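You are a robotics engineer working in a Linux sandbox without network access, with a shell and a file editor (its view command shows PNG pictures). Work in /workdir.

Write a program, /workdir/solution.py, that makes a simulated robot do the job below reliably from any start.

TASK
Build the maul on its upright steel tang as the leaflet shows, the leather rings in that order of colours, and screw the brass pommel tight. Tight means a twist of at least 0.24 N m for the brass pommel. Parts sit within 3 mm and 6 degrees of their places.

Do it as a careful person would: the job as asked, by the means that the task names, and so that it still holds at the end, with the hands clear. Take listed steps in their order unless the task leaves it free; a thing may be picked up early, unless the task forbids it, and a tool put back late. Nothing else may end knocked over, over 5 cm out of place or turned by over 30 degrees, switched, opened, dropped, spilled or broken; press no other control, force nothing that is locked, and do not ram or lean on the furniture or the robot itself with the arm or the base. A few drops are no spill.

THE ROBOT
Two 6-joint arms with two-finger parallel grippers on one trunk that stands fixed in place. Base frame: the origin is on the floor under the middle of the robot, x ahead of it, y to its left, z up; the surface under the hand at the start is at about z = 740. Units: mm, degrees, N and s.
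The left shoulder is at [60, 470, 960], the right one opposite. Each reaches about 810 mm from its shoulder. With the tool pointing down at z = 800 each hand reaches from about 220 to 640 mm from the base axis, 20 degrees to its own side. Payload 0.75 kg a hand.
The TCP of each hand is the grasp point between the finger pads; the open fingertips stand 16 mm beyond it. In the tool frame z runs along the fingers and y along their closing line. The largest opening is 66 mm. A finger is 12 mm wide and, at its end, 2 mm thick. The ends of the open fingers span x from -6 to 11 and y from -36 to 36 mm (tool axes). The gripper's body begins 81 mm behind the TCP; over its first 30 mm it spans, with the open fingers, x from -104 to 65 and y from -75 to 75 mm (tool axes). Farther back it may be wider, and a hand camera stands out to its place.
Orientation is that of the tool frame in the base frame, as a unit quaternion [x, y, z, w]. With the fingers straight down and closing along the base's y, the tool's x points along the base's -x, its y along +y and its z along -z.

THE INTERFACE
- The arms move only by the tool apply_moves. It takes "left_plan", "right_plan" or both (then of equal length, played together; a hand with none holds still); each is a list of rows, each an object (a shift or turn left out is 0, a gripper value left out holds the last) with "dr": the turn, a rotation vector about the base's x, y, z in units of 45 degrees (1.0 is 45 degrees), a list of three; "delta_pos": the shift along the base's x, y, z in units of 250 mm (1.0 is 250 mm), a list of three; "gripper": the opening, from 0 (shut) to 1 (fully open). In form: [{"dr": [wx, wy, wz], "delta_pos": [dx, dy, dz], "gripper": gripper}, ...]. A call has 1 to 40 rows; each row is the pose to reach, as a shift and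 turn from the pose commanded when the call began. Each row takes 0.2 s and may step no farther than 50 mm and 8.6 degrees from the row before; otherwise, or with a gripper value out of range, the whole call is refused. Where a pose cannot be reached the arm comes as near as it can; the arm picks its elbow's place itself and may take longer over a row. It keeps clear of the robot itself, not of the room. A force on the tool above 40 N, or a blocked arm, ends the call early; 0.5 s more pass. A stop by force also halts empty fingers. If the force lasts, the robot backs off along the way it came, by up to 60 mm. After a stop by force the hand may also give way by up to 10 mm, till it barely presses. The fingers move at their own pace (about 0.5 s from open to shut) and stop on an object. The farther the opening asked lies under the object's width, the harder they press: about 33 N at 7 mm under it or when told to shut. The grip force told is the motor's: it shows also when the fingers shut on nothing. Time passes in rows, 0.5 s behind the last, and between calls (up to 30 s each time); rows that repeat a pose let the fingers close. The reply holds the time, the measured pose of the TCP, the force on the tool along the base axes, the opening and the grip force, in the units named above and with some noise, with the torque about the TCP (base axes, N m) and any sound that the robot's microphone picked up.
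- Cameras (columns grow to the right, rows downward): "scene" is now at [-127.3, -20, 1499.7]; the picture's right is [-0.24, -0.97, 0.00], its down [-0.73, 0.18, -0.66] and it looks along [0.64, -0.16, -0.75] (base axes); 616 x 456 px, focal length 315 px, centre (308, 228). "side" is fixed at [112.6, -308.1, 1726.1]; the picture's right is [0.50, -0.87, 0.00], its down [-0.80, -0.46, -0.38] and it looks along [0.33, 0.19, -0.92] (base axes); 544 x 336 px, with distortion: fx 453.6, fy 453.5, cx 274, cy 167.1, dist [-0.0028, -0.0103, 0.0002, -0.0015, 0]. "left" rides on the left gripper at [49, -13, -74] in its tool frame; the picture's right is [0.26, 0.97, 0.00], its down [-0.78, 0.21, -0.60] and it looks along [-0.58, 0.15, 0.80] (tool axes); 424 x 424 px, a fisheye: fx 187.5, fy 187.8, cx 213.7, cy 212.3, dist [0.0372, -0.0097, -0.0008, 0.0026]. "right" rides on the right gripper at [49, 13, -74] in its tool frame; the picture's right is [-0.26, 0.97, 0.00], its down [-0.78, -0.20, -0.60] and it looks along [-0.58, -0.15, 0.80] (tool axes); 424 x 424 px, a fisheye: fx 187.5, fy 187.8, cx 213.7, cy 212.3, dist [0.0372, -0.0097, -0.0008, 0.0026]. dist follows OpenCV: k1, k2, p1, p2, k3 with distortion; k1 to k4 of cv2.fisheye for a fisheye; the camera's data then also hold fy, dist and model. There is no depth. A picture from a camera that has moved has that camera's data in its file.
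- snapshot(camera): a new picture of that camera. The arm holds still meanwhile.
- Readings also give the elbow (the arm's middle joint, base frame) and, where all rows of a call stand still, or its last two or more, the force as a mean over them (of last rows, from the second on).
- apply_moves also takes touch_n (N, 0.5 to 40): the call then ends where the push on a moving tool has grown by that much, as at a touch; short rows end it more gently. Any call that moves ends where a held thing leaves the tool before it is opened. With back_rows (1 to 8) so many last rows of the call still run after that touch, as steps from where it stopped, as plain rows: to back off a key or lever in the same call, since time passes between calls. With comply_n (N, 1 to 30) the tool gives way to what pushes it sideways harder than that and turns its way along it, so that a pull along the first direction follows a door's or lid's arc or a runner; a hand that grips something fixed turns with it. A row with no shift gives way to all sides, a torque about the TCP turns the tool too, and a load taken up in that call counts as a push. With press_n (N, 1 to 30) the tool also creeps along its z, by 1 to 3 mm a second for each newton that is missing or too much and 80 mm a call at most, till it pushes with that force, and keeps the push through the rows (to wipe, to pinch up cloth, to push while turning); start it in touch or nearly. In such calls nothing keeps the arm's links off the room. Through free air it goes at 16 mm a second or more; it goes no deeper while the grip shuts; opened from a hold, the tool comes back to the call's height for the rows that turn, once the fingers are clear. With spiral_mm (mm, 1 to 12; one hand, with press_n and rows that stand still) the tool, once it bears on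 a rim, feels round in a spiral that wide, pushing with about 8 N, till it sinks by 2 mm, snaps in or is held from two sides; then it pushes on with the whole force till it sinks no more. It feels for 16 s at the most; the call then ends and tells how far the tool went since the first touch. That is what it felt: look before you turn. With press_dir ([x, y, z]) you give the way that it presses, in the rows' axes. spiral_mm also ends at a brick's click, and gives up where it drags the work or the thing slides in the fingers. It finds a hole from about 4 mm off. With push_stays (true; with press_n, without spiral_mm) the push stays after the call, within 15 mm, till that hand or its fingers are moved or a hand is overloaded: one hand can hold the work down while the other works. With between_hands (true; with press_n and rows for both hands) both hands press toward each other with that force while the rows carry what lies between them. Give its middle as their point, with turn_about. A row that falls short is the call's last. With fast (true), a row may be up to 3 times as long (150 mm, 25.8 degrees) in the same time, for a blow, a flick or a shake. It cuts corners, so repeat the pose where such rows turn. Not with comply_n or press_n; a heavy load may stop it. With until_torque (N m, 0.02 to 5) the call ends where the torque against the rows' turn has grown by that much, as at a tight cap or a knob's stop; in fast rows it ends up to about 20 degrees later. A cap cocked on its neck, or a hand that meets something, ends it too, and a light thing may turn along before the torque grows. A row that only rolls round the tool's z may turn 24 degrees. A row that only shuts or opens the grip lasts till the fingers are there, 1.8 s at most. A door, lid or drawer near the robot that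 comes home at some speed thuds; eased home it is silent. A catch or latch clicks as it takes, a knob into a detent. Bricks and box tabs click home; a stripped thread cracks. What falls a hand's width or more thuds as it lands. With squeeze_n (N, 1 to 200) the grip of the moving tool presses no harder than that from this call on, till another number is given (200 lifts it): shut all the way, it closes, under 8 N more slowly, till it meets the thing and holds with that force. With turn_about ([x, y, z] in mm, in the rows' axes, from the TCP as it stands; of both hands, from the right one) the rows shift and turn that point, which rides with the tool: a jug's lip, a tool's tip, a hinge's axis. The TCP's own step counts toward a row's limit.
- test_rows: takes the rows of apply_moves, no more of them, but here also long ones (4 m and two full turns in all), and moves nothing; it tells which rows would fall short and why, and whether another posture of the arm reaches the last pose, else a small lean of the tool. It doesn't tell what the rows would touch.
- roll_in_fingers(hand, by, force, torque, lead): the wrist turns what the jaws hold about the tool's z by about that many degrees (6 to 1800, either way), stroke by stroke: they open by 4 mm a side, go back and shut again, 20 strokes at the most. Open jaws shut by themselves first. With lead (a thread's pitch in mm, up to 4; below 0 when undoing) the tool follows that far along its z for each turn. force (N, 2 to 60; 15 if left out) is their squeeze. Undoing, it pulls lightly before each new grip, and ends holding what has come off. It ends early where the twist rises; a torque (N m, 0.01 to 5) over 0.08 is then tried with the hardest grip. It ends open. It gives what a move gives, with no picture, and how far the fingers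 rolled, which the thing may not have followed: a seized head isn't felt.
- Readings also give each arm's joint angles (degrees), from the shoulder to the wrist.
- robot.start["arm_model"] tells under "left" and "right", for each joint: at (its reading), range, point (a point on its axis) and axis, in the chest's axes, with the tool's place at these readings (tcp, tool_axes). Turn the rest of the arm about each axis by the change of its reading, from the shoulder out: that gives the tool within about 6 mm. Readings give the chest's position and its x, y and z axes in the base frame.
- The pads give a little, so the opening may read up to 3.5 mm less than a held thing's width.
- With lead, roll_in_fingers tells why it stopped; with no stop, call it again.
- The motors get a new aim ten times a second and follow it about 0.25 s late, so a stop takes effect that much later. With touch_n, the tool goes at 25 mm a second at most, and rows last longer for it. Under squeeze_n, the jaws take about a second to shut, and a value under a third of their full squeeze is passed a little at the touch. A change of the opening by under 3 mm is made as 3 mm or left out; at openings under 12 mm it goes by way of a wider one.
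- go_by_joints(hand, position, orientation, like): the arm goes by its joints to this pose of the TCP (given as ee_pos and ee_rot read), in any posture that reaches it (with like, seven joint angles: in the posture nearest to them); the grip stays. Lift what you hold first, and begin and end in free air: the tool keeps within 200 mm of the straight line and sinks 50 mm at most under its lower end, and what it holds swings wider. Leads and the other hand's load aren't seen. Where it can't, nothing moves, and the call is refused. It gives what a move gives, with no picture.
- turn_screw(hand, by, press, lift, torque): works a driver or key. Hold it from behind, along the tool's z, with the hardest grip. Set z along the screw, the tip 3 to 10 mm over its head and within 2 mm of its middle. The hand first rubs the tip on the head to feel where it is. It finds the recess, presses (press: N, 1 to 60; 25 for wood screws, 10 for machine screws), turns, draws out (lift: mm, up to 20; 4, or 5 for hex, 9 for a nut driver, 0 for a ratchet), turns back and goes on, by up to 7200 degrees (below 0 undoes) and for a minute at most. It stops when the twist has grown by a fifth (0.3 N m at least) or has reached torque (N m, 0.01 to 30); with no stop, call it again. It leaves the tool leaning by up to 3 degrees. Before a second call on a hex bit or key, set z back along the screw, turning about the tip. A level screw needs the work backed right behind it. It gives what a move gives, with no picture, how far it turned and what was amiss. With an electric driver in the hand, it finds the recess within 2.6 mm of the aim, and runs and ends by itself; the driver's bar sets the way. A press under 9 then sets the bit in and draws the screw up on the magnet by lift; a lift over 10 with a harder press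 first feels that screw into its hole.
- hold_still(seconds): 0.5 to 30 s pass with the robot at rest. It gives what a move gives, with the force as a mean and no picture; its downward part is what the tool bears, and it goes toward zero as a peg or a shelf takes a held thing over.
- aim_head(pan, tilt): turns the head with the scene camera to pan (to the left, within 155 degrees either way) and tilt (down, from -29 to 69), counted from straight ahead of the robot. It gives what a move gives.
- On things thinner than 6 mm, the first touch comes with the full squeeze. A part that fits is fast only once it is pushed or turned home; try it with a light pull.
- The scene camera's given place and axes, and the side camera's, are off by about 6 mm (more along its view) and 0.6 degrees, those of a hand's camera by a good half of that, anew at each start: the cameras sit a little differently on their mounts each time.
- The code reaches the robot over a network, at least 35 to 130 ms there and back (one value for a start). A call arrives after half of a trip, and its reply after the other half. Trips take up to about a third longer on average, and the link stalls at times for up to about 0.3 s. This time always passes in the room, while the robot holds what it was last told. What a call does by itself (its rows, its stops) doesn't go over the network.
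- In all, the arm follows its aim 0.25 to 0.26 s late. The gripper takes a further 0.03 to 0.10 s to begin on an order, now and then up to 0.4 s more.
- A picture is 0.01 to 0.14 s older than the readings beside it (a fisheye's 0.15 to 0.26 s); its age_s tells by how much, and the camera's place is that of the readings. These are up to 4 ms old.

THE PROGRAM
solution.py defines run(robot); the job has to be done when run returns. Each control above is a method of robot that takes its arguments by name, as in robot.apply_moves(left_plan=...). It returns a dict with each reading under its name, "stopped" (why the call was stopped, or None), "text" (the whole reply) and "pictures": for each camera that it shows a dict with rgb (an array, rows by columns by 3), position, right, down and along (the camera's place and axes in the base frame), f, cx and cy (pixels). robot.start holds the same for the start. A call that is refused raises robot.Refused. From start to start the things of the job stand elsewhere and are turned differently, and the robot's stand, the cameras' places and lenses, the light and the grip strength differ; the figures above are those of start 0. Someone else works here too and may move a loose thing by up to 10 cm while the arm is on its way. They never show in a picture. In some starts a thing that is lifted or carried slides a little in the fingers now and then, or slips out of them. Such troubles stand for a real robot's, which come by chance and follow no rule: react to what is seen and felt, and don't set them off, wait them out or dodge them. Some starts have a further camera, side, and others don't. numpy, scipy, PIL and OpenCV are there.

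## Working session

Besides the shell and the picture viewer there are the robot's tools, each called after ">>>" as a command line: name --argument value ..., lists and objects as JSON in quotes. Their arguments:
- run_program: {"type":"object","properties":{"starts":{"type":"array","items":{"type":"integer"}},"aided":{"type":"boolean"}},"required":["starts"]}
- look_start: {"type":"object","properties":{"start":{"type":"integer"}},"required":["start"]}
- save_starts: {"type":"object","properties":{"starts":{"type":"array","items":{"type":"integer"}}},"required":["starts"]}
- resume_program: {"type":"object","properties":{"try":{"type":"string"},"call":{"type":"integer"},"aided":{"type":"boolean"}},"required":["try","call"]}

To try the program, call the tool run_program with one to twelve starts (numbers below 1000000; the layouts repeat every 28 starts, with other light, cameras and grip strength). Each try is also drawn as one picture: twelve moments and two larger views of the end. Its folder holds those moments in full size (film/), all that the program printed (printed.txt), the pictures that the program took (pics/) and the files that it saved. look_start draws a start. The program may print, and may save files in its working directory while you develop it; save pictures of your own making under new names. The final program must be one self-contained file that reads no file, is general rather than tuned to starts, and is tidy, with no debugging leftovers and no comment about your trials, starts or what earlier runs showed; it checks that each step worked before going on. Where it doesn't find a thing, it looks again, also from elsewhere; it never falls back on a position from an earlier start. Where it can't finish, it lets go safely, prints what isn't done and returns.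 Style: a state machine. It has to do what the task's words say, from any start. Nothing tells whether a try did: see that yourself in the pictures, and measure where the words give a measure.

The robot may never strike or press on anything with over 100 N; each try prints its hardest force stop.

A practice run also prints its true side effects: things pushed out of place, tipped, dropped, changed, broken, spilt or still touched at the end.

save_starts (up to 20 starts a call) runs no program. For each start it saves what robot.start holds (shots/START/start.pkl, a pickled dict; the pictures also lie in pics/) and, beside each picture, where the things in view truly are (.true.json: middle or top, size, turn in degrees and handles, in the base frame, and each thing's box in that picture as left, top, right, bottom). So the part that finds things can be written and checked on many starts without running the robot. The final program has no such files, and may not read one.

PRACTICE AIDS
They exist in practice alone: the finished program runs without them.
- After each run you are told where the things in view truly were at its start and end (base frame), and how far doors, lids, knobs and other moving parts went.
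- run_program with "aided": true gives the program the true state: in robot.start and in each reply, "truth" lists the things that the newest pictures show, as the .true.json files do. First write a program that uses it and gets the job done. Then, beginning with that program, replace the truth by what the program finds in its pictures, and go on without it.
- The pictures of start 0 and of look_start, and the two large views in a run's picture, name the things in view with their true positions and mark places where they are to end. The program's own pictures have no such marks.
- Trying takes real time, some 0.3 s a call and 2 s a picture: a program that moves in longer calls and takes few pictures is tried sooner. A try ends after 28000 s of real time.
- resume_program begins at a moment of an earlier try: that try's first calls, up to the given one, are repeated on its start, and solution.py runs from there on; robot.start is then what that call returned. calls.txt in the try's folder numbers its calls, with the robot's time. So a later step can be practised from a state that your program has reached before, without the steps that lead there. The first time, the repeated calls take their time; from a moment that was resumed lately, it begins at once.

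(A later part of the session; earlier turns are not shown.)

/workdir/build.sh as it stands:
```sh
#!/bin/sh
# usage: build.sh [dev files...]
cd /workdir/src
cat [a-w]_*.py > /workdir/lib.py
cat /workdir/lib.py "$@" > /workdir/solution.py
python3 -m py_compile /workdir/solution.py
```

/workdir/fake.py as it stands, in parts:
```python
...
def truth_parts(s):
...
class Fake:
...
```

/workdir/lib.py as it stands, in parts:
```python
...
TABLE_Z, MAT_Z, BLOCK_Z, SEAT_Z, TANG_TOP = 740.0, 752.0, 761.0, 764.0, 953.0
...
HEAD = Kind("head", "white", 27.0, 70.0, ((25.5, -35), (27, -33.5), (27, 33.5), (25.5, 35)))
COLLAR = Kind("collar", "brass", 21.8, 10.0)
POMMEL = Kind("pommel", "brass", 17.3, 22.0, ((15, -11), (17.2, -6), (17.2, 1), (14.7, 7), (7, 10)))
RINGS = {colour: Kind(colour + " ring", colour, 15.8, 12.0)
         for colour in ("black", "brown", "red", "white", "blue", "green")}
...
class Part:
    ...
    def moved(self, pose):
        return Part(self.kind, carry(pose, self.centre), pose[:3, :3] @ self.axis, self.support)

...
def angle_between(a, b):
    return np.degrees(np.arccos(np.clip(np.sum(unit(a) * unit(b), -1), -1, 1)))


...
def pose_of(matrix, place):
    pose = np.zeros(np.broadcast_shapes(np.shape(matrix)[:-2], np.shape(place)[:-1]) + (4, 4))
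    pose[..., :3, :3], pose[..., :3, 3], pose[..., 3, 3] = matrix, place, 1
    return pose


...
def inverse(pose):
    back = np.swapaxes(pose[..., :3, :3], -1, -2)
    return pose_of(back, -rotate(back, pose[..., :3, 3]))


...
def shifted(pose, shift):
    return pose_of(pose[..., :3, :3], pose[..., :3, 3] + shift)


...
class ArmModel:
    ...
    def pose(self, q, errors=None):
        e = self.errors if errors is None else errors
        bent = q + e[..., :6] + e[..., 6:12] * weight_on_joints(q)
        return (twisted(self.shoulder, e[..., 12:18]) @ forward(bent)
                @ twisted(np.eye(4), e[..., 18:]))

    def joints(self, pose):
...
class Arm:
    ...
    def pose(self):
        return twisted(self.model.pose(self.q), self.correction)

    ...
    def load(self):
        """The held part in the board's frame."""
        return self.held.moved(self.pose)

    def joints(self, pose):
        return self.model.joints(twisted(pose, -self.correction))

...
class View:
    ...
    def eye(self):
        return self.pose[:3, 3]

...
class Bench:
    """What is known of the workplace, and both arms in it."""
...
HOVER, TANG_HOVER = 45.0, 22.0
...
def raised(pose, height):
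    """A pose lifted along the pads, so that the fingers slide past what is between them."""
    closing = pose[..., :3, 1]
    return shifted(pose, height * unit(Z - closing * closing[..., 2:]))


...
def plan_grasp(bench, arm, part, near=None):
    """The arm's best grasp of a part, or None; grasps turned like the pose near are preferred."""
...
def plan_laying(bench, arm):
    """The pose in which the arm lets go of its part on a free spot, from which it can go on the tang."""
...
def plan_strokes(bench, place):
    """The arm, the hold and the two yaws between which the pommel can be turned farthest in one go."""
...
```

```bash
cd /workdir; cat src/e_bench.py
```

```text
# ---------------------------------------------------------------- the workplace

class Bench:
    """What is known of the workplace, and both arms in it."""

    def __init__(self, robot):
        self.robot = robot
        self.arms = [Arm(robot, side) for side in ("left", "right")]
        self.card = None
        self.loose, self.stack = [], []
        self.random = np.random.default_rng(0)

    @property
    def fixed(self):
        return [TANG, BLOCK] + self.stack

    @property
    def seat(self):
        """The height on which the next part comes to rest."""
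        return SEAT_Z + sum(part.kind.height for part in self.stack)

    def other(self, arm):
        return self.arms[arm is self.arms[0]]

    def clearance(self, balls, things):
        """How far each ball stays from the table, the board, the leaflet and some things."""
        centres, radii = balls
        z = centres[..., 2:]
        mat = np.concatenate([np.maximum(centres[..., :2] - MAT_HIGH, MAT_LOW - centres[..., :2]), z - MAT_Z], -1)
        distances = [z[..., 0] - TABLE_Z, card_distance(self.card, centres) - 3, box_distance(mat),
                     box_distance(np.abs(centres) - [BLOCK_HALF, BLOCK_HALF, BLOCK_Z])]
        return np.min(distances + [thing.distance(centres) for thing in things], 0) - radii

    def route(self, arm, goal, margin=25.0):
        """A clear path of the joints to the goal, through up to two postures on the way."""
        other = self.other(arm)
        others, sizes = other.balls(other.q)

        def survey(q):
            centres, radii = arm.balls(q)
            apart = (length(centres[..., None, :] - others) - sizes).min(-1) - radii - 15
            return centres, np.minimum(apart, self.clearance((centres, radii), self.fixed + self.loose))

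        ends, gaps = survey(np.array([arm.q, goal]))
        share = np.linspace(0, 1, 21)[1:, None]
        for stops, spread in ((0, 0), (1, 8), (2, 8), (1, 20), (2, 20), (2, 20), (2, 35), (2, 35)):
            count = 40 if stops else 1
            postures = [np.tile(arm.q, (count, 1))]
            for k in range(stops):
                along = self.random.uniform(k / stops, (k + 1) / stops, (count, 1))
                aside = self.random.normal(size=(count, 6)) * [1, 1, 1, 0.5, 1, 0] - [0, 1.2, 0.3, 0, 0, 0]
                postures.append(np.clip(arm.q + (goal - arm.q) * along + spread * aside, JOINT_LOW, JOINT_HIGH))
            postures.append(np.tile(goal, (count, 1)))
            paths = np.concatenate([a[:, None] + (b - a)[:, None] * share
                                    for a, b in zip(postures, postures[1:])], 1)
            centres, clearance = survey(paths)
            needed = np.min([gap - 2 + 0.2 * length(centres - end) for end, gap in zip(ends, gaps)], 0)
            clear = np.all(clearance > np.minimum(needed, margin), (1, 2))
            if clear.any():
                effort = length(np.diff(centres[:, :, 0], axis=1)).sum(1)
                return paths[np.argmin(np.where(clear, effort, np.inf))]
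        raise Trouble("there is no clear way for the %s arm" % arm.side)

    def park(self, arm):
        if np.abs(arm.q - arm.rest).max() > 5:
            arm.follow(self.route(arm, arm.rest))

    def travel(self, arm, pose):
        """Parks the other arm and takes this one round all obstacles to a pose."""
        self.park(self.other(arm))
        arm.correction = np.zeros(6)
        arm.follow(self.route(arm, arm.joints(pose)))

    def snapshot(self, camera):
        return View(self.robot.snapshot(camera=camera)["pictures"][camera])

    def look(self, arm):
        """A registered picture from the hand, which also corrects where the hand is believed to be."""
        view = self.snapshot(arm.side)
        view.pose = arm.mount
        for hull in finger_points(FINGER_HULL, arm.opening):
            view.hide(hull, 3 if arm.mount_known else 14)
        hand = arm.model.pose(arm.q)
        twist, information = register(view, hand, arm.mount, arm.model.doubt(arm.q))
        hand = twisted(hand, twist)
        if information.any() and not arm.held:
            arm.model.learn(arm.q, hand, information)
        arm.correction = twist_to(hand, arm.model.pose(arm.q))
        return view

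    def review(self, views):
        held = [arm.load for arm in self.arms if arm.held]
        self.loose = review(views, self.loose, self.fixed + held, self.card)

    def look_at_load(self, arm):
        """Looks how the held part sits in the fingers, in case it has slid."""
        view = self.look(arm)
        arm.held = fit_held(view, arm.load, arm.pose[:3, 1]).moved(inverse(arm.pose))
        return view


# ---------------------------------------------------------------- planning

HOVER, TANG_HOVER = 45.0, 22.0
BODY_MIDDLE, BODY_HALF = np.array([-19.5, 0, -131]), np.array([84.5, 75, 50])


@dataclass
class Grasp:
    """A way to take a part; from a direct one it can go on the tang without being laid down."""
    arm: Arm
    part: Part
    pose: np.ndarray
    direct: bool
    merit: float


def opening_for(kind):
    return min(2 * kind.radius + 14, FULL_OPENING)


def in_hand(kind, tilt):
    """A part in the tool's frame, gripped with the fingers leaning by tilt against its axis."""
    axis = attitude(0, tilt)[2]
    crossing, above_middle = ([3, 0, 2], 19) if kind is HEAD else ([3.5, 0, 12], 8.5 - kind.height / 2)
    return Part(kind, crossing - above_middle * axis, axis)


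def upright(held, places, yaws):
    """Poses of the tool that hold a part upright with its middle at given places."""
    ahead = unit(np.cross(Y, held.axis))
    matrix = about(Z, yaws) @ np.array([ahead, np.cross(held.axis, ahead), held.axis])
    return pose_of(matrix, places - rotate(matrix, held.centre))


def raised(pose, height):
    """A pose lifted along the pads, so that the fingers slide past what is between them."""
    closing = pose[..., :3, 1]
    return shifted(pose, height * unit(Z - closing * closing[..., 2:]))


def ease(bench, arm, poses, kind, things):
    """How well the arm takes each series of poses with its fingers open round a part; below 0, not at all."""
    q = arm.joints(poses)
    merit = np.minimum(joint_room(q).min(-1), 15)
    merit[np.abs(np.diff(q, axis=-2)).max((-1, -2)) > 40] = -1
    reached = merit > 0
    if reached.any():
        gaps = bench.clearance(arm.balls(q[reached], opening_for(kind)), things).min(-2)
        fingers, body = gaps[:, :FINGERS].min(-1) + 2, gaps[:, FINGERS:].min(-1) - 5
        merit[reached] = np.where((fingers > 0) & (body > 0),
                                  merit[reached] + 2 * np.minimum(fingers, 6) + 0.5 * np.minimum(body, 12), -1)
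    return merit


def plan_threading(bench, arm, held):
    """The yaw at which the arm best slides a held part down the tang and its merit, or None."""
    lowest = bench.seat + held.kind.height / 2
    shank = held.centre + np.outer(np.linspace(0, TANG_TOP - lowest, 30), held.axis)
    if box_distance(np.abs(shank - BODY_MIDDLE) - BODY_HALF).min() < TANG_RADIUS + 2:
        return None
    aside = np.arange(-80, 81, 8)
    places = np.outer(np.linspace(lowest, TANG_TOP + TANG_HOVER + held.kind.height / 2, 4), Z)
    merits = ease(bench, arm, upright(held, places, arm.bearing + aside[:, None]), held.kind, bench.loose)
    best = np.argmax(np.where(merits > 0, merits - 0.02 * np.abs(aside), -9))
    return (arm.bearing + aside[best], merits[best]) if merits[best] > 0 else None


def plan_grasp(bench, arm, part, near=None):
    """The arm's best grasp of a part, or None; grasps turned like the pose near are preferred."""
    kind, grasps = part.kind, []
    others = bench.fixed + [other for other in bench.loose if other is not part]
    for axis in [part.axis] if kind is POMMEL else [axis for axis in (part.axis, -part.axis) if axis[2] > -0.5]:
        frame = pose_of(about(unit(np.cross(Z, axis)), angle_between(Z, axis)), part.centre)
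        for tilt in range(10, 75, 5):
            held = in_hand(kind, tilt)
            poses = frame @ upright(held, np.zeros(3), np.arange(-180, 180, 6))
            poses = poses[np.abs(poses[:, 2, 1]) < 0.35]
            merits = ease(bench, arm, np.stack([raised(poses, h) for h in (0, 20, HOVER)], 1), kind, others)
            poses, merits = poses[merits > 0], merits[merits > 0]
            if len(poses):
                threading = plan_threading(bench, arm, held)
                merits += (threading[1] if threading else -5) - 0.25 * abs(tilt - 35) - 25 * np.abs(poses[:, 2, 1])
                merits -= 0.02 * np.abs(arm.joints(poses)[:, [3, 5]]).sum(1)
                if near is not None:
                    merits -= 0.5 * length(twist_to(poses, near)[:, :3])
                grasps.append(Grasp(arm, part, poses[merits.argmax()], bool(threading), merits.max()))
    return max(grasps, key=lambda grasp: grasp.merit, default=None)


def plan_laying(bench, arm):
    """The pose in which the arm lets go of its part on a free spot, from which it can go on the tang."""
    held, kind = arm.held, arm.held.kind
    builder = min(bench.arms, key=lambda one: length(one.base[:2]))
    spots = grid(range(-160, 100, 20), range(-340, 341, 20), [MAT_Z + kind.height / 2])
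    gaps = bench.clearance((spots + 10 * Z, kind.radius), []) + kind.radius
    free = np.min([part.distance(spots) for part in bench.loose + [BLOCK]], 0) - kind.radius
    costs = (np.abs(length((spots - builder.base)[:, :2]) - 500) + 0.3 * length(spots - arm.load.centre)
             - 3 * np.minimum(free, 45))
    spots = spots[np.argsort(costs)][((free > 20) & (gaps > 10) & on_mat(spots, kind.radius + 12))[np.argsort(costs)]]
    for lean in (0, 12, -12, 24, -24):
        tipped = Part(kind, held.centre, about(Y, lean) @ held.axis)
        rise = kind.radius * np.sin(np.radians(abs(lean))) * Z
        poses = upright(tipped, (spots + rise)[:, None], np.arange(-180, 180, 15))
        merits = ease(bench, arm, np.stack([raised(poses, h) for h in (0, HOVER)], -3), kind,
                      bench.fixed + bench.loose)
        for k in np.flatnonzero(merits.max(1) > 18)[:12]:
            grasp = plan_grasp(bench, builder, Part(kind, spots[k], Z))
            if grasp and grasp.direct:
                return poses[k, merits[k].argmax()]
    raise Trouble("there is no spot to lay the %s on" % kind.name)


def plan_strokes(bench, place):
    """The arm, the hold and the two yaws between which the pommel can be turned farthest in one go."""
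    plans = []
    for arm in bench.arms:
        yaws = arm.bearing + np.arange(-120, 121, 3)
        for tilt in range(0, 70, 5):
            held = in_hand(POMMEL, tilt)
            poses = upright(held, place + np.outer([-7, 3], Z), yaws[:, None])
            fine = np.r_[False, ease(bench, arm, poses, POMMEL, []) > 17, False]
            runs = np.flatnonzero(fine[1:] != fine[:-1]).reshape(-1, 2)
            plans += [(arm, held, yaws[end - 1], yaws[first]) for first, end in runs if end - first > 4]
    if not plans:
        raise Trouble("no arm can turn the pommel")
    return max(plans, key=lambda plan: plan[2] - plan[3])
```

```bash
cd /workdir; cat src/f_job.py
```

```text
# ---------------------------------------------------------------- the job

# Places of the left hand's TCP for looking, with yaw and tilt; the right hand's are mirrored.
LOOKOUTS = [(-160, 200, 1030, -20, 5), (-120, 120, 1060, -50, 15), (-100, 260, 980, -60, 10),
            (-200, 260, 920, 0, 10), (-200, 120, 930, -35, 40), (-120, 80, 1020, -30, 50),
            (10, 130, 1010, -25, 55)]
MORE_LOOKOUTS = [(-150, 20, 950, -50, 25), (20, 180, 930, -30, 25), (30, 340, 920, -10, 20),
                 (-120, 440, 930, 0, 0), (90, 480, 950, 0, 20)]
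HEAD_AIMS = [(0, 45), (-15, 50), (15, 50), (0, 35), (0, 60)]
# Where a part is tried on the tang's tip, ahead of and beside where the pictures put it.
PROBES = [(0, 0), (0, 0), (-2.5, 0), (2.5, 0), (0, 2.5), (0, -2.5), (-4.5, 1.5), (4.5, -1.5), (-3, -3.5), (3, 3.5)]
PITCH, POMMEL_SINK, TIGHT = 1.25, 5.7, 0.35
MOST_MISHAPS, MOST_GRASPS = 16, 60


class Job:
    """The state machine: each state is a method that returns the next one."""

    def __init__(self, robot):
        self.robot, self.bench = robot, Bench(robot)
        self.scene, self.views, self.steps = None, [], []
        self.arm, self.grasp, self.lost_at = None, None, np.zeros(3)
        self.mishaps, self.grasps, self.turned, self.tight = 0, 0, 0.0, False

    @property
    def wanted(self):
        return self.steps[len(self.bench.stack)]

    def run(self):
        state = self.make_room
        while state:
            try:
                state = state()
            except (Trouble, self.robot.Refused) as trouble:
                print("%s: %s" % (state.__name__, trouble))
                self.mishaps += 1
                if state == self.finish:
                    break
                state = self.recover if self.mishaps < MOST_MISHAPS else self.finish
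        left = [kind.name for kind in self.steps[len(self.bench.stack):]] if self.steps else ["all parts"]
        if self.tight:
            print("Done: the maul is built and its pommel is tight.")
        else:
            print("Not done: %s." % ("putting on " + ", ".join(left) if left else "tightening the pommel"))

    # ---- getting to know the workplace

    def make_room(self):
        for arm in self.bench.arms:
            arm.glide(shifted(arm.pose, max(1080 - arm.pose[2, 3], 5) * Z), 30, free=False)
            arm.follow(np.linspace(arm.q, arm.rest, 20), free=False)
            arm.jump(arm.rest)
        return self.locate

    def locate(self):
        """Finds the board and the leaflet with the head's camera."""
        for pan, tilt in HEAD_AIMS:
            self.robot.aim_head(pan=pan, tilt=tilt)
            view = self.bench.snapshot("scene")
            board = find_board(view)
            if board is None:
                continue
            register(view, inverse(board) @ view.pose, np.eye(4), np.diag([1.0, 1, 1, 400, 400, 400]))
            self.bench.card = find_card(view)
            if self.bench.card is not None:
                self.scene = view
                for arm in self.bench.arms:
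                    arm.model.shoulder = inverse(board) @ arm.model.shoulder
                return self.calibrate
        raise Trouble("the board and the leaflet do not show")

    def look_from(self, arm, lookout):
        """A picture from a lookout, drawn in toward the shoulder as far as need be; None if out of reach."""
        x, y, z, yaw, tilt = lookout
        side = -arm.mirror[0]
        pose = pose_of(attitude(side * yaw, tilt), [x, side * y, z])
        for inward in np.arange(0, 150, 10):
            nearer = shifted(pose, inward * unit((arm.base - pose[:3, 3]) * [1, 1, 0]))
            q = arm.joints(nearer)
            if q[2] > 35 and joint_room(q) > 0 and self.bench.clearance(arm.balls(q), [TANG]).min() > 30:
                self.bench.travel(arm, nearer)
                return self.bench.look(arm)
        return None

    def calibrate(self):
        """Learns where each hand and its camera truly are, and sees the parts on the way."""
        for arm in self.bench.arms:
            views = []
            for lookout in LOOKOUTS:
                views += filter(None, [self.look_from(arm, lookout)])
                if len(views) >= 3 and not arm.mount_known:
                    arm.place_camera(views)
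            self.views += views
        self.bench.review(self.views)
        return self.read_leaflet

    def read_leaflet(self):
        further = [(arm, (x, y, 990, yaw, 65)) for x, y, yaw in ((60, 140, -10), (40, 90, -40))
                   for arm in self.bench.arms]
        while True:
            rings = [read_ring([self.scene] + self.views, self.bench.card, step) for step in RING_STEPS]
            if all(rings):
                self.steps = [HEAD, COLLAR, *rings, POMMEL]
                print("The leaflet's rings:", ", ".join(ring.colour for ring in rings))
                return self.choose
            if not further:
                raise Trouble("the leaflet cannot be read")
            self.views += filter(None, [self.look_from(*further.pop(0))])

    def search(self):
        """Looks over the table until the wanted part shows, starting near where one was last lost."""
        bench, known = self.bench, list(self.bench.loose)
        for arm in sorted(bench.arms, key=lambda one: length(one.base - self.lost_at)):
            lost_at = self.lost_at[:2] * [1, -arm.mirror[0]]
            views = []
            for lookout in sorted(LOOKOUTS[:5] + MORE_LOOKOUTS, key=lambda place: length(place[:2] - lost_at)):
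                views += filter(None, [self.look_from(arm, lookout)])
                bench.review(views[-2:])
                if any(part.kind is self.wanted and not part.among(known) for part in bench.loose):
                    return self.choose
        if any(part.kind is self.wanted for part in bench.loose):
            return self.choose
        raise Trouble("the %s is nowhere to be seen" % self.wanted.name)

    # ---- putting a part on

    def choose(self):
        bench = self.bench
        if len(bench.stack) == len(self.steps):
            return self.screw
        parts = [part for part in bench.loose if part.kind is self.wanted]
        grasps = list(filter(None, (plan_grasp(bench, arm, part) for part in parts for arm in bench.arms)))
        self.grasps += 1
        if self.grasps > MOST_GRASPS:
            return self.finish
        if not grasps:
            bench.loose = [part for part in bench.loose if part not in parts]
            return self.search
        self.grasp = max(grasps, key=lambda grasp: grasp.merit + 60 * min(grasp.part.support, 0.75))
        self.arm = self.grasp.arm
        return self.approach

    def approach(self):
        """Goes over the chosen part and plans the grasp anew from what shows there."""
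        bench, arm, grasp = self.bench, self.arm, self.grasp
        arm.grip(opening_for(self.wanted))
        for _ in range(3):
            bench.travel(arm, raised(grasp.pose, HOVER))
            bench.review([bench.look(arm)])
            self.lost_at = grasp.part.centre
            part = grasp.part.among(bench.loose, 25)
            grasp = part and plan_grasp(bench, arm, part, arm.pose)
            if not grasp:
                return self.choose
            change = twist_to(raised(grasp.pose, HOVER), arm.pose)
            if length(change[:3]) < 12 and length(change[3:]) < 12:
                self.grasp = grasp
                return self.pick
        raise Trouble("the %s does not keep its place" % self.wanted.name)

    def pick(self):
        bench, arm, grasp, kind = self.bench, self.arm, self.grasp, self.wanted
        arm.glide(raised(grasp.pose, 14))
        view = bench.look(arm)
        part = fit_part([view], grasp.part, np.diag(np.square([0.1, 0.1, 0.1, 1.5, 1.5, 0.2])), (4, 2, 1.5))
        if part.support < 0.2:
            raise Trouble("the %s is not where it was" % kind.name)
        pose = shifted(grasp.pose, part.centre - grasp.part.centre)
        arm.glide(raised(pose, 5), 6)
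        arm.settle(pose, 1.2, 0.8, 4)
        arm.grip(0)
        bench.loose.remove(grasp.part)
        held = part.moved(inverse(arm.pose))
        upward = 1 if held.axis @ in_hand(kind, 40).axis > 0 or kind is POMMEL else -1
        arm.held = Part(kind, held.centre * [1, 0, 1], upward * unit(held.axis * [1, 0, 1]))
        arm.check_hold()
        arm.glide(raised(pose, HOVER))
        return self.thread if grasp.direct else self.lay_down

    def lay_down(self):
        """Lays the held part flat on the mat, where it can be taken so as to go on the tang."""
        bench, arm, kind = self.bench, self.arm, self.arm.held.kind
        bench.look_at_load(arm)
        pose = plan_laying(bench, arm)
        bench.travel(arm, raised(pose, HOVER))
        bench.review([bench.look_at_load(arm)])
        part = arm.held.moved(pose)
        if any(other.distance(part.centre) < kind.radius + 8 for other in bench.loose):
            raise Trouble("the spot for the %s is taken" % kind.name)
        pose = shifted(pose, (MAT_Z - part.surface()[:, 2].min()) * Z)
        arm.glide(shifted(pose, 6 * Z))
        arm.glide(shifted(pose, -1 * Z), 4, free=False)
        bench.loose.append(Part(kind, arm.load.centre * [1, 1, 0] + (MAT_Z + kind.height / 2) * Z, Z))
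        arm.release(opening_for(kind))
        arm.glide(raised(pose, HOVER), free=False)
        bench.review([bench.look(arm)])
        return self.choose

    def over_tang(self, bottom, yaw, offset=(0, 0)):
        held = self.arm.held
        return upright(held, about(Z, yaw) @ np.r_[offset, bottom + held.kind.height / 2], yaw)

    def thread(self):
        """Brings the held part over the tang and tries until the tip is in its hole."""
        bench, arm, kind = self.bench, self.arm, self.wanted
        plan = plan_threading(bench, arm, arm.held)
        if plan:
            bench.travel(arm, self.over_tang(TANG_TOP + TANG_HOVER, plan[0]))
        depth = POMMEL_SINK / 2 if kind is POMMEL else 5
        for probe in PROBES:
            for height in (14, 9):
                if plan:
                    arm.glide(self.over_tang(TANG_TOP + height, plan[0], probe))
                    bench.look_at_load(arm)
                    plan = plan_threading(bench, arm, arm.held) and plan
            if not plan:
                return self.lay_down
            arm.settle(self.over_tang(TANG_TOP + 4, plan[0], probe), 0.7, 2.0, 5)
            for sink in (4, 9, 14):
                arm.glide(self.over_tang(TANG_TOP - sink, plan[0], probe), 3, free=False)
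                if arm.load.bottom < TANG_TOP - depth and sink > 4:
                    return self.lower
        arm.glide(self.over_tang(TANG_TOP + TANG_HOVER, plan[0]))
        print("The %s does not go on the tang from this grasp." % kind.name)
        self.mishaps += 1
        return self.lay_down

    def lower(self):
        """Guides the part down the tang to its seat and lets go."""
        arm, kind, seat = self.arm, self.wanted, self.bench.seat
        if kind is not POMMEL:
            yaw = yaw_of(arm.pose)
            if arm.load.bottom > seat + 20:
                arm.glide(self.over_tang(seat + 12, yaw), 10, free=False)
            for sink in (1, 6, 12):
                if arm.load.bottom > seat + 1.5:
                    arm.glide(self.over_tang(seat - sink, yaw), 4, free=False)
        arm.release(opening_for(kind) + 2)
        arm.withdraw()
        return self.inspect

    def inspect(self):
        """Makes sure that the part sits on the stack."""
        bench, arm, kind = self.bench, self.arm, self.wanted
        bottom = TANG_TOP - POMMEL_SINK if kind is POMMEL else bench.seat
        part = Part(kind, (bottom + kind.height / 2) * Z, Z)
        for aside, tilt in ((None, None), (0, 45), (25, 55), (-25, 55)):
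            if tilt:
                pose = upright(in_hand(kind, tilt), part.centre, arm.bearing + aside)
                pose = shifted(pose, -70 * pose[:3, 2])
                if joint_room(arm.joints(pose)) < 0:
                    continue
                bench.travel(arm, pose)
            seen = fit_stacked(bench.look(arm), part)
            if seen.support > 0.35 and length(seen.centre - part.centre) < 4:
                bench.stack.append(part)
                return self.choose
        print("The %s is not on the tang." % kind.name)
        self.mishaps += 1
        return self.search

    # ---- screwing the pommel

    def screw(self):
        """Turns the pommel clockwise stroke by stroke until it is down and resists twice in a row."""
        bench, pommel = self.bench, self.bench.stack[-1]
        seated = bench.seat - POMMEL.height / 2
        arm, held, first, last = plan_strokes(bench, pommel.centre)
        self.arm = arm

        def swing(start, end, lower=0.0, **options):
            yaws = np.linspace(start, end, int(abs(end - start) / 3) + 2)[1:]
            return arm.follow(arm.joints(upright(held, pommel.centre - lower * Z, yaws)), **options)

        pose = upright(held, pommel.centre, (first + last) / 2)
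        arm.grip(opening_for(POMMEL))
        bench.travel(arm, shifted(pose, -50 * pose[:3, 2]))
        bench.look(arm)
        arm.glide(pose)
        bench.look(arm)
        stops, limit = 0, self.turned + 360 * (pommel.centre[2] - seated) / PITCH + 900
        while self.turned < limit:
            swing(yaw_of(arm.pose, (first + last) / 2), first, step=44)
            arm.settle(upright(held, pommel.centre, first), 1.2, 1.2, 3)
            arm.grip(0)
            if abs(arm.opening - 2 * POMMEL.radius) > 5:
                raise Trouble("the fingers do not close on the pommel")
            resisted = not swing(first, last, 1.5 * (self.turned < 300), step=36, free=False, until_torque=TIGHT)
            turned = first - yaw_of(arm.pose, (first + last) / 2)
            arm.grip(opening_for(POMMEL))
            self.turned += turned
            pommel.centre = max(pommel.centre[2] - PITCH * turned / 360, seated) * Z
            stops = stops + 1 if resisted else 0
            if stops >= 2 and turned < 30:
                arm.withdraw()
                return self.check_pommel
        arm.withdraw()
        raise Trouble("the pommel does not come tight")

    def check_pommel(self):
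        pommel = self.bench.stack[-1]
        seated = Part(POMMEL, (self.bench.seat - POMMEL.height / 2) * Z, Z)
        seen = fit_stacked(self.bench.look(self.arm), seated)
        if seen.support > 0.35 and seen.centre[2] > seated.centre[2] + 3:
            pommel.centre = seen.centre[2] * Z
            raise Trouble("the pommel has stuck above its seat")
        self.tight = True
        return self.finish

    # ---- trouble and the end

    def recover(self):
        """Gets the hand clear after a step has failed, and picks the job up again."""
        arm = self.arm
        if not self.scene:
            return self.locate
        if not self.steps:
            return self.read_leaflet if self.views else self.calibrate
        if arm is None:
            return self.choose
        if arm.held:
            load = arm.load
            at_tang = length(load.centre[:2]) < 15
            if arm.holds():
                if at_tang and load.bottom < TANG_TOP - 5:
                    return self.lower
                arm.glide(shifted(arm.pose, 20 * Z), free=False)
                return self.lay_down
            self.lost_at = load.centre
            arm.release(opening_for(load.kind))
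            arm.withdraw()
            return self.inspect if at_tang else self.search
        arm.grip(max(arm.opening, opening_for(POMMEL)))
        arm.withdraw()
        self.bench.review([self.bench.look(arm)])
        return self.choose

    def finish(self):
        """Sets down anything that is still held and parks both arms."""
        arm = self.arm
        if arm and arm.held:
            if arm.holds() and arm.load.bottom > MAT_Z + 5:
                arm.glide(shifted(arm.pose, (MAT_Z - arm.load.bottom) * Z), free=False, touch_n=12)
            arm.release(FULL_OPENING)
            arm.withdraw()
        if self.scene:
            for arm in self.bench.arms:
                self.bench.park(arm)
        return None


def run(robot):
    Job(robot).run()
```

```bash
cd /workdir; cat src/dev.py fake.py logs.py
```

```text
# ================= development harness =================
import pickle, time, traceback, sys
np.set_printoptions(precision=1, suppress=True, linewidth=220)
LOG = []; TRACE = []; P = None
def note(tag, **kw): LOG.append(('note', tag, kw))
def say(*a): TRACE.append(' '.join(('%.2f' % x if isinstance(x, (float, np.floating)) else str(x)) for x in a))
class Proxy:
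    def __init__(s, robot):
        s._r = robot; s.start = robot.start; s.Refused = robot.Refused; s.truth = robot.start.get('truth'); s.n = 0; s.t = 0; s.last = None
        s.tang = s.truth and np.array([t['centre'] for t in s.truth if t['name'] == 'maul tang'][0]) * [1, 1, 0]
    def __getattr__(s, name):
        def call(**kw):
            r = getattr(s._r, name)(**kw); s.n += 1
            small = {k: v for k, v in r.items() if k != 'pictures'}
            small['pictures'] = {c: {k: (cv2.imencode('.png', v)[1] if k == 'rgb' else v) for k, v in p.items()} for c, p in (r.get('pictures') or {}).items()}
            LOG.append((name, kw, small))
            if name == 'snapshot': s.truth = r.get('truth')
            else:
                s.t = r.get('time', s.t); s.last = r
                extra = [l for l in r['text'].split('\n') if l and not l.startswith(('left', 'right', 'time', 'chest', 'head'))]
                if extra or r.get('stopped'): say('   >> call', s.n, name, r.get('stopped'), extra)
            return r
        return call
def true_near(part):
    if not P.truth: return None
    L = [t for t in P.truth if part.kind.name.split()[-1] in t['name']]
    if not L: return None
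    t = min(L, key=lambda t: length(np.array(t['centre']) - P.tang - part.centre)); return np.array(t['centre']) - P.tang, t['tilt'], t['yaw']
def desc(p):
    t = true_near(p)
    return '%s %s %.0f s%.2f' % (p.kind.name, p.centre, angle_between(p.axis, Z), p.support) + (' err %s tilt %s' % (p.centre - t[0], t[1]) if t else '')
def spy(cls, name, after):
    f = getattr(cls, name)
    def g(*a, **k):
        r = f(*a, **k); after(r, *a, **k); return r
    g.__name__ = name
    setattr(cls, name, g)
ME = sys.modules[__name__] if __name__ in sys.modules else None
def spy_fn(name, after):
    f = globals()[name]
    def g(*a, **k):
        r = f(*a, **k); after(r, *a, **k); return r
    globals()[name] = g
INFO = [None]
spy_fn('register', lambda r, *a: INFO.__setitem__(0, r[1]))
spy_fn('fit_held', lambda r, v, p, c: (say('   held', desc(r), 'change', r.centre - p.centre), note('held', part=(p.kind.name, p.centre, p.axis), closing=c)))
spy_fn('fit_stacked', lambda r, v, p: (say('   stacked', desc(r)), note('stacked', part=(p.kind.name, p.centre, p.axis))))
def _follow(r, s, path, step=30, free=True, **k):
    goal = twisted(s.model.pose(path[-1]), s.correction)
    note('follow', side=s.side, goal=path[-1], aim=s.aim.copy(), q=s.q.copy(), held=s.held and s.held.kind.name, free=free)
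    if not free and s.held: say('     c', s.load.centre - s.held.kind.height / 2 * Z, 'off', twist_to(s.pose, goal)[3:], np.array(P.last[s.side + '_force']))
spy(Arm, 'follow', _follow)
spy(Arm, 'place_camera', lambda r, s, v: say('   mount', s.side, s.mount_known, s.mount[:3, 3]))
spy(Bench, 'look', lambda v, s, arm: (note('look', side=arm.side, q=arm.q.copy(), pose=v.pose.copy(), mount=arm.mount.copy(), info=INFO[0], corr=arm.correction.copy(), opening=arm.opening, held=arm.held and arm.held.kind.name), INFO[0].any() or say('   unregistered', P.n)))
def _review(r, views, parts, fixed, card):
    for p in r:
        if not p.among(parts): say('   +', desc(p))
    for p in parts:
        if not p.among(r): say('   -', desc(p))
spy_fn('review', _review)
def _state(name):
    f = getattr(Job, name)
    def g(s):
        say('%s [call %d, %.0f s]' % (name, P.n, P.t), *((s.arm.side, desc(s.grasp.part), 'direct' if s.grasp.direct else 'relay', 'merit', s.grasp.merit, 'yaw', int(yaw_of(s.grasp.pose)), 'tilt', int(angle_between(s.grasp.pose[:3, 2], -Z))) if name in ('approach', 'pick') else ()))
        note('state', name=name)
        try: r = f(s)
        except Exception as e: say('   !!', repr(e)); raise
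        if name == 'locate': note('scene', pose=s.scene.pose, card=s.bench.card)
        if name == 'pick': say('   width', s.arm.opening, 'held', s.arm.held.centre)
        return r
    g.__name__ = name; setattr(Job, name, g)
for _n in 'make_room locate calibrate read_leaflet search choose approach pick lay_down thread lower inspect screw check_pommel recover finish'.split(): _state(_n)
_run = run
def run(robot):
    global P
    P = Proxy(robot); t = time.process_time(); del LOG[:], TRACE[:]
    try: _run(P)
    except Exception: print(traceback.format_exc()[-900:])
    finally:
        print('calls', P.n, 'time %.0f cpu %.0f' % (P.t, time.process_time() - t))
        pickle.dump((robot.start, LOG), open('log.pkl', 'wb')); open('trace.txt', 'w').write('\n'.join(TRACE) + '\n')
"""Kinematic stand-in with a crude ray-cast picture, only to catch Python errors and test planning."""
import pickle,json,glob,numpy as np,lib
from lib import *
COL=dict(black=(30,30,30),brown=(85,55,40),red=(140,42,42),white=(215,210,190),brass=(170,135,50),blue=(42,58,95),green=(50,85,60))
def truth_parts(s):
    s%=28
    al={(t['name'],tuple(t['centre'])):t for f in glob.glob(f'/workdir/shots/{s}/pics/*.true.json') for t in json.load(open(f))['things']}
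    tang=np.array([c for (n,c) in al if n=='maul tang'][0])*[1,1,0]
    full=max((json.load(open(f))['things'] for f in glob.glob(f'/workdir/shots/{s}/pics/*.true.json')),key=lambda L:sum('leather' in t['name'] for t in L))
    rings=[tuple(t['centre']) for t in full if 'leather' in t['name']]; assert len(rings)==8
    names='black brown brown white red white brown black'.split(); out=[]
    for (n,c),t in al.items():
        k={'maul head':HEAD,'brass collar':COLLAR,'brass pommel':POMMEL}.get(n)
        if 'leather' in n: k=RINGS[names[rings.index(c)]]
        if 'spare' in n: k=RINGS['green' if c[1]>tang[1] else 'blue']
        if k: p=np.array(c)-tang; out.append(Part(k,p,about(Y,t['tilt']*np.sign(p[0]))@Z))
    return tang,out
class Fake:
    class Refused(Exception): pass
    def __init__(s,n):
        s.start=pickle.load(open(f'/workdir/shots/{n}/start.pkl','rb')); s.tang,s.parts=truth_parts(n); s.t=0
        s.T={k:pose_of(Rotation.from_quat(s.start[k+'_ee_rot']).as_matrix(),s.start[k+'_ee_pos']) for k in ('left','right')}
        s.w={k:66. for k in s.T}; s.mount={k:inverse(s.T[k])@View(s.start['pictures'][k]).pose for k in s.T}; s.head=View(s.start['pictures']['scene']).pose; s.held={}
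    def reply(s):
        r=dict(s.start,stopped=None,text='',pictures={},time=s.t)
        for k,T in s.T.items():
            r[k+'_ee_pos']=T[:3,3].tolist(); r[k+'_ee_rot']=Rotation.from_matrix(T[:3,:3]).as_quat().tolist(); r[k+'_width']=s.w[k]
            sg=1 if k=='right' else -1
            r[k+'_joint angles']=np.insert(backward(shifted(T,[-60,470*sg,-960]))*[sg,1,1,sg,1,sg],2,0).tolist()
        return r
    def apply_moves(s,left_plan=None,right_plan=None,**kw):
        for k,pl in (('left',left_plan),('right',right_plan)):
            if not pl: continue
            assert len(pl)<=40; T0=s.T[k]; s.t+=.2*len(pl)+.5
            for row in pl:
                T=twisted(T0,np.r_[np.array(row.get('dr',[0,0,0]))*45,np.array(row.get('delta_pos',[0,0,0]))*250]); d=twist_to(T,s.T[k])
                assert length(d[:3])<8.6 and length(d[3:])<50,d
                s.T[k]=T
                if k in s.held: p,c,a=s.held[k]; p.centre=carry(T,c)-s.tang; p.axis=T[:3,:3]@a
                if 'gripper' in row:
                    assert 0<=row['gripper']<=1
                    w=row['gripper']*66
                    if k in s.held and w>s.w[k]:
                        p=s.held.pop(k)[0]; p.axis=Z.copy()
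                        if length(p.centre[:2])>6: p.centre[2]=MAT_Z+p.kind.height/2
                    for p in s.parts:
                        if k not in s.held and p.distance(carry(T,[3,0,8])-s.tang)<2 and w<2*p.kind.radius:
                            s.held[k]=(p,carry(inverse(T),p.centre+s.tang),T[:3,:3].T@p.axis)
                    s.w[k]=2*s.held[k][0].kind.radius-1.5 if k in s.held else w
        return s.reply()
    def go_by_joints(s,hand,position,orientation,like=None):
        s.T[hand]=pose_of(Rotation.from_quat(orientation).as_matrix(),position); return s.reply()
    def hold_still(s,seconds): return s.reply()
    def aim_head(s,pan,tilt):
        s.head=pose_of(about(Z,pan)@about(Y,tilt)@np.array([[0,0,1],[-1,0,0],[0,-1,0.]]),s.head[:3,3]); return s.reply()
    def snapshot(s,camera):
        p=dict(s.start['pictures'][camera]); T=s.head if camera=='scene' else s.T[camera]@s.mount[camera]
        p.update(position=T[:3,3],right=T[:3,0],down=T[:3,1],along=T[:3,2]); v=View(p); v.pose=shifted(v.pose,-s.tang)
        px=np.stack(np.indices(v.free.shape)[::-1],-1).astype(float); P=v.on_level(px,MAT_Z); im=np.zeros(P.shape,np.uint8); im[:]=(70,52,40)
        im[on_mat(P)]=(68,100,82)
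        def hull(pts,c):
            if ((pts-v.eye)@v.pose[:3,2]).min()>5: cv2.fillConvexPoly(im,cv2.convexHull((v.project(pts)*16).astype(np.int32)),c,cv2.LINE_8,4)
        hull(grid((-45,45),(-45,45),(752,761)),(170,127,78))
        for q in sorted(s.parts+[Part(Kind('t','steel',5,192),857*Z,Z)],key=lambda q:-length(q.centre-v.eye)):
            e=unit(np.cross(q.axis,[.3,.9,.1])); c=about(q.axis,np.arange(0,360,10))@e*q.kind.radius
            hull(q.centre+np.vstack([c+q.axis*q.kind.height/2,c-q.axis*q.kind.height/2]),COL.get(q.kind.colour,(150,150,155)))
        if camera!='scene':
            for f in finger_points(np.vstack([FINGERTIP]),s.w[camera]): hull(carry(s.T[camera],f)-s.tang,(20,20,20))
        p['rgb']=cv2.GaussianBlur(im,(0,0),.7); tr=[dict(name='maul tang',centre=s.tang+853*Z)]+[dict(name={'head':'maul head','collar':'brass collar','pommel':'brass pommel'}.get(q.kind.name,'spare ring' if q.kind.colour in('blue','green') else 'leather ring'),centre=q.centre+s.tang,tilt=0,yaw=0) for q in s.parts]
        return dict(stopped=None,text='',pictures={camera:p},truth=tr)
if __name__=='__main__':
    import sys,os,solution; os.chdir('/tmp'); S=solution.Stiction; S.DROOP=S.SLACK_BY_LOAD=0*S.DROOP; S.SLACK=0*S.SLACK+.03
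    for n in sys.argv[1:]: solution.run(Fake(int(n)))
import pickle,cv2,numpy as np
from lib import *
from PIL import Image
np.set_printoptions(precision=1,suppress=True,linewidth=220)
def load(run):
    """start, events; each look note gets .view and .call"""
    st,L=pickle.load(open(f'/workdir/runs/{run}/log.pkl','rb')); n=0; ev=[]; last=None; truth=st.get('truth')
    for a,t,k in L:
        if a!='note':
            n+=1
            if k['pictures']: last=k
            ev.append((a,n,dict(args=t,**k)))
        else:
            k=dict(k)
            if t in('look','scene'): k['pic']=list(last['pictures'].values())[0]; k['truth']=last.get('truth')
            ev.append((t,n,k))
    return st,ev
def view(k):
    p=dict(k['pic']); p['rgb']=cv2.imdecode(p['rgb'],1); v=View(p)
    if 'mount' in k:
        v.pose=k['mount']
        for hull in finger_points(FINGER_HULL,k['opening']): v.hide(hull,3)
    v.pose=k['pose']; return v
def upright(v,target,half=50,px=200,img=None):
    """perspective crop around a point, z up"""
    d=unit(target-v.eye); r=unit(np.cross(d,Z)); u=np.cross(r,d); a,b=np.meshgrid(np.linspace(-half,half,px),np.linspace(half,-half,px))
    return v.sample(v.project((target+a[...,None]*r+b[...,None]*u).reshape(-1,3)).reshape(px,px,2),img).astype(np.uint8).copy()
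def sheet(ims,cols,out='/workdir/v/a.png'):
    h=max(i.shape[0] for i in ims); w=max(i.shape[1] for i in ims); W=np.zeros((-(-len(ims)//cols)*h,cols*w,3),np.uint8)
    for i,im in enumerate(ims): W[i//cols*h:i//cols*h+im.shape[0],i%cols*w:i%cols*w+im.shape[1]]=im
    Image.fromarray(W).save(out)
```

```bash
cd /workdir; cat > /tmp/plan.py <<'E'
import sys,time,pickle; sys.path.insert(0,'/workdir')
from lib import *
import fake
np.set_printoptions(precision=1,suppress=True,linewidth=200)
def bench_for(n):
    f=fake.Fake(n); b=Bench(f); tang,parts=fake.truth_parts(n)
    for a in b.arms: a.model.shoulder=shifted(a.model.shoulder,-tang); a.q=a.rest.copy()
    b.card=pose_of(np.eye(3),[200,0,TABLE_Z]); b.loose=parts
    return b
if __name__=='__main__':
  for n in map(int,sys.argv[1:]):
    b=bench_for(n); t=time.process_time()
    steps=[HEAD,COLLAR]+[RINGS[c] for c in 'black brown brown white red white brown black'.split()]+[POMMEL]
    out=[]
    for k in steps:
        gs=[g for g in (plan_grasp(b,a,p) for p in b.loose if p.kind is k for a in b.arms) if g]
        if not gs: out.append(k.name[:5]+':NONE'); p=[p for p in b.loose if p.kind is k][0]
        else:
            g=max(gs,key=lambda g:g.merit); p=g.part
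            s='%s:%s%d/%d'%(k.name[:3],g.arm.side[0],g.merit,angle_between(g.pose[:3,2],-Z))
            if not g.direct:
                s+='*'
                a=g.arm; a.held=p.moved(inverse(g.pose)); a.q=a.joints(raised(g.pose,HOVER)); b.loose.remove(p)
                try: P=plan_laying(b,a); s+=str(a.held.moved(P).centre[:2].astype(int))
                except Trouble as e: s+='NOLAY'
                b.loose.append(p); a.held=None; a.q=a.rest.copy()
            out.append(s)
        b.loose.remove(p); b.stack.append(Part(k,(b.seat+k.height/2)*Z,Z))
    try:
        a,h,f,l=plan_strokes(b,np.array([0,0,958.])); st='%s tilt %d span %d (%d..%d)'%(a.side,angle_between(h.axis,-Z),f-l,f-a.bearing,l-a.bearing)
    except Trouble as e: st=str(e)
    print(n,' '.join(out),'|',st,'cpu %.0f'%(time.process_time()-t),flush=True)
E
sh build.sh dev.py; python3 -c "
import json,glob
for s in (0,5):
    for f in glob.glob(f'/workdir/shots/{s}/pics/*scene.true.json'):
        for t in json.load(open(f))['things']:
            if 'leather' not in t['name']: print(s,{k:v for k,v in t.items() if k!='box'})
"; (python3 /tmp/plan.py $(seq 0 13) > /tmp/p1.txt 2>&1 &  python3 /tmp/plan.py $(seq 14 27) > /tmp/p2.txt 2>&1; wait); cat /tmp/p1.txt /tmp/p2.txt
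```

```text
0 {'name': 'maul head', 'centre': [513.0, 39.0, 787.0], 'size': [54.0, 54.0, 70.0], 'yaw': -141.0, 'tilt': 0, 'foot_top_z': [752.0, 822.0]}
0 {'name': 'brass collar', 'centre': [554.0, -360.0, 757.0], 'size': [44.0, 44.0, 10.0], 'yaw': 39.0, 'tilt': 0, 'foot_top_z': [752.0, 762.0]}
0 {'name': 'brass pommel', 'centre': [504.0, -282.0, 763.0], 'size': [35.0, 35.0, 22.0], 'yaw': -66.0, 'tilt': 0, 'foot_top_z': [752.0, 774.0]}
0 {'name': 'maul tang', 'centre': [466.0, -178.0, 853.0], 'size': [42.0, 48.0, 201.0], 'yaw': -90.0, 'tilt': 0, 'foot_top_z': [752.0, 953.0]}
0 {'name': 'spare grip ring', 'centre': [441.0, -308.0, 758.0], 'size': [32.0, 32.0, 12.0], 'yaw': -90.0, 'tilt': 0, 'foot_top_z': [752.0, 764.0]}
0 {'name': 'maul board', 'centre': [431.0, -178.0, 750.0], 'size': [740.0, 310.0, 21.0], 'yaw': -90.0, 'tilt': 0, 'foot_top_z': [740.0, 761.0]}
0 {'name': 'spare grip ring', 'centre': [441.0, -48.0, 758.0], 'size': [32.0, 32.0, 12.0], 'yaw': -90.0, 'tilt': 0, 'foot_top_z': [752.0, 764.0]}
0 {'name': 'maul leaflet', 'centre': [741.0, -258.0, 873.0], 'size': [420.0, 193.0, 265.0], 'yaw': -91.0, 'tilt': 0, 'foot_top_z': [740.0, 1005.0]}
5 {'name': 'maul head', 'centre': [690.0, 170.0, 787.0], 'size': [54.0, 54.0, 70.0], 'yaw': -70.0, 'tilt': 0, 'foot_top_z': [752.0, 822.0]}
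5 {'name': 'brass collar', 'centre': [698.0, -328.0, 757.0], 'size': [44.0, 44.0, 10.0], 'yaw': 131.0, 'tilt': 0, 'foot_top_z': [752.0, 762.0]}
5 {'name': 'brass pommel', 'centre': [659.0, -138.0, 763.0], 'size': [35.0, 35.0, 22.0], 'yaw': -162.0, 'tilt': 0, 'foot_top_z': [752.0, 774.0]}
5 {'name': 'spare grip ring', 'centre': [591.0, -158.0, 758.0], 'size': [32.0, 32.0, 12.0], 'yaw': -90.0, 'tilt': 0, 'foot_top_z': [752.0, 764.0]}
5 {'name': 'maul tang', 'centre': [616.0, -28.0, 853.0], 'size': [42.0, 48.0, 201.0], 'yaw': -90.0, 'tilt': 0, 'foot_top_z': [752.0, 953.0]}
5 {'name': 'spare grip ring', 'centre': [591.0, 102.0, 758.0], 'size': [32.0, 32.0, 12.0], 'yaw': -90.0, 'tilt': 0, 'foot_top_z': [752.0, 764.0]}
5 {'name': 'maul board', 'centre': [581.0, -28.0, 750.0], 'size': [740.0, 310.0, 21.0], 'yaw': -90.0, 'tilt': 0, 'foot_top_z': [740.0, 761.0]}
0 hea:r53/60 col:r61/40 bla:r60/34 bro:r63/34 bro:r62/34 whi:r62/34 red:r63/34 whi:r62/34 bro:r62/34 bla:r59/34 pom:r62/34 | right tilt 0 span 240 (120..-120) cpu 2
1 hea:r54/60 col:r61/40 bla:r62/34 bro:r62/34 bro:r62/34 whi:r63/34 red:r62/34 whi:r62/34 bro:r62/34 bla:r61/34 pom:r63/34 | right tilt 0 span 240 (120..-120) cpu 2
2 hea:l38/60 col:r54/45 bla:r63/34 bro:r62/34 bro:r62/34 whi:r64/34 red:r63/34 whi:r62/34 bro:l49/54 bla:l25/34*[-160  -20] pom:r64/34 | right tilt 50 span 126 (63..-63) cpu 2
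3 hea:l40/60 col:r61/40 bla:r62/34 bro:r63/6 bro:r62/34 whi:r64/29 red:l50/54 whi:r62/34 bro:r58/40 bla:l25/34*[-160  -20] pom:r64/29 | right tilt 50 span 126 (63..-63) cpu 2
4 hea:r55/60 col:r61/40 bla:r62/34 bro:r62/34 bro:r62/34 whi:r62/34 red:r63/34 whi:r59/34 bro:r61/29 bla:r61/34 pom:r62/34 | right tilt 0 span 240 (120..-120) cpu 2
5 hea:l36/60 col:r58/45 bla:r58/45 bro:r58/45 bro:r58/45 whi:r59/45 red:l51/54 whi:l50/54 bro:r58/45 bla:l25/34*[-160  -80] pom:r54/45 | right tilt 60 span 84 (42..-42) cpu 1
6 hea:l40/60 col:r62/40 bla:r62/34 bro:r62/34 bro:r62/34 whi:r62/34 red:r63/34 whi:l51/54 bro:l55/22 bla:l25/34*[-160  -20] pom:r64/29 | right tilt 50 span 126 (63..-63) cpu 2
7 hea:l36/60 col:r51/45 bla:r58/45 bro:r58/45 bro:r54/45 whi:r58/45 red:l50/54 whi:l50/54 bro:l52/14 bla:l25/34*[-160  -80] pom:r58/45 | right tilt 60 span 84 (42..-42) cpu 1
8 hea:l55/60 col:r58/45 bla:l62/40 bro:r60/45 bro:r60/45 whi:l61/40 red:l61/40 whi:r59/45 bro:r59/45 bla:l61/40 pom:r60/45 | left tilt 54 span 102 (51..-51) cpu 1
9 hea:r53/60 col:l39/50 bla:r63/34 bro:r63/34 bro:r63/34 whi:r62/34 red:l59/45 whi:l59/45 bro:r62/34 bla:l59/45 pom:r63/34 | right tilt 54 span 108 (53..-54) cpu 1
10 hea:l49/60 col:r58/40 bla:r62/34 bro:r64/34 bro:r63/34 whi:r63/34 red:r63/34 whi:l59/45 bro:l59/45 bla:l59/45 pom:r64/34 | right tilt 54 span 108 (54..-54) cpu 1
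11 hea:r47/60 col:r61/40 bla:r62/34 bro:r63/34 bro:r62/34 whi:r63/34 red:r62/34 whi:r62/34 bro:r57/40 bla:r61/34 pom:r63/34 | right tilt 0 span 240 (120..-120) cpu 2
12 hea:l40/60 col:r60/40 bla:r63/5 bro:r63/34 bro:r62/34 whi:r62/34 red:l51/54 whi:r57/40 bro:r62/34 bla:l25/34*[-160  -20] pom:r63/34 | right tilt 50 span 126 (62..-63) cpu 2
13 hea:r50/60 col:r61/40 bla:r62/34 bro:r63/34 bro:r62/34 whi:r63/34 red:r62/34 whi:r62/34 bro:r61/34 bla:l25/34*[-160   60] pom:r63/34 | right tilt 34 span 174 (87..-87) cpu 2
14 hea:r53/60 col:r61/40 bla:r63/10 bro:r62/34 bro:r62/34 whi:r62/34 red:r63/8 whi:r62/34 bro:r61/11 bla:l55/50 pom:r63/34 | right tilt 0 span 240 (120..-120) cpu 2
15 hea:l40/60 col:r54/40 bla:r60/7 bro:r63/8 bro:r62/34 whi:r63/34 red:l51/54 whi:r62/34 bro:r62/34 bla:l25/34*[-160  -20] pom:r64/34 | right tilt 50 span 126 (62..-63) cpu 2
16 hea:l53/60 col:r58/45 bla:l61/40 bro:l62/2 bro:l61/40 whi:l61/40 red:l61/40 whi:r60/45 bro:r60/45 bla:r60/45 pom:r58/45 | left tilt 54 span 102 (51..-50) cpu 1
17 hea:l39/60 col:r61/40 bla:r62/34 bro:r62/34 bro:l49/54 whi:r64/34 red:r63/34 whi:r62/34 bro:l20/40*[-140  -40] bla:l25/34*[-160  -20] pom:r49/45 | right tilt 50 span 126 (63..-63) cpu 2
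18 hea:l52/60 col:r26/34*[-140   20] bla:l61/40 bro:l62/40 bro:l61/40 whi:l61/40 red:l61/40 whi:r25/34*[-160   40] bro:r25/34*[-160   40] bla:l61/40 pom:r17/40*[-160   40] | left tilt 54 span 96 (48..-48) cpu 2
19 hea:r54/60 col:r61/40 bla:r62/34 bro:r62/34 bro:r62/34 whi:r62/34 red:r48/45 whi:r62/34 bro:r62/34 bla:r59/34 pom:r62/34 | right tilt 0 span 240 (120..-120) cpu 2
20 hea:l40/60 col:r61/40 bla:r62/34 bro:r63/34 bro:r62/34 whi:r63/3 red:l51/54 whi:r55/16 bro:l25/34*[-160  -20] bla:l25/34*[-160  -20] pom:r56/30 | right tilt 50 span 126 (63..-63) cpu 2
21 hea:l40/60 col:r59/30 bla:r62/34 bro:r63/34 bro:r62/34 whi:r62/34 red:r54/40 whi:r62/34 bro:l51/54 bla:l25/34*[-160  -20] pom:r63/34 | right tilt 50 span 126 (63..-63) cpu 2
22 hea:r51/60 col:r61/40 bla:r62/34 bro:r62/34 bro:r59/29 whi:r63/6 red:r64/34 whi:r62/34 bro:l45/54 bla:l25/34*[-160   60] pom:r63/34 | right tilt 34 span 174 (87..-87) cpu 2
23 hea:r55/60 col:r61/40 bla:r62/34 bro:r62/34 bro:r62/34 whi:r62/34 red:r63/34 whi:r62/34 bro:r62/34 bla:r61/34 pom:r63/34 | right tilt 0 span 240 (120..-120) cpu 2
24 hea:r55/60 col:r61/40 bla:l61/40 bro:r63/4 bro:r62/34 whi:r62/34 red:r62/34 whi:r62/34 bro:r62/34 bla:r61/29 pom:r62/34 | right tilt 4 span 174 (87..-87) cpu 2
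25 hea:l55/60 col:r63/14 bla:r63/34 bro:r62/34 bro:r62/34 whi:r62/34 red:l61/40 whi:r62/34 bro:r62/34 bla:l61/40 pom:r64/29 | right tilt 50 span 126 (63..-63) cpu 2
26 hea:l27/34*[-120   40] col:r61/40 bla:r62/34 bro:r63/6 bro:r62/34 whi:r63/34 red:l45/54 whi:r61/3 bro:r62/34 bla:l25/34*[-160   60] pom:r63/34 | right tilt 34 span 174 (87..-87) cpu 2
27 hea:l34/60 col:r53/45 bla:r62/34 bro:r62/34 bro:r62/34 whi:r63/12 red:r62/34 whi:r62/34 bro:l24/34*[-160  -20] bla:l25/34*[-160  -20] pom:r64/29 | right tilt 50 span 126 (63..-63) cpu 2
```

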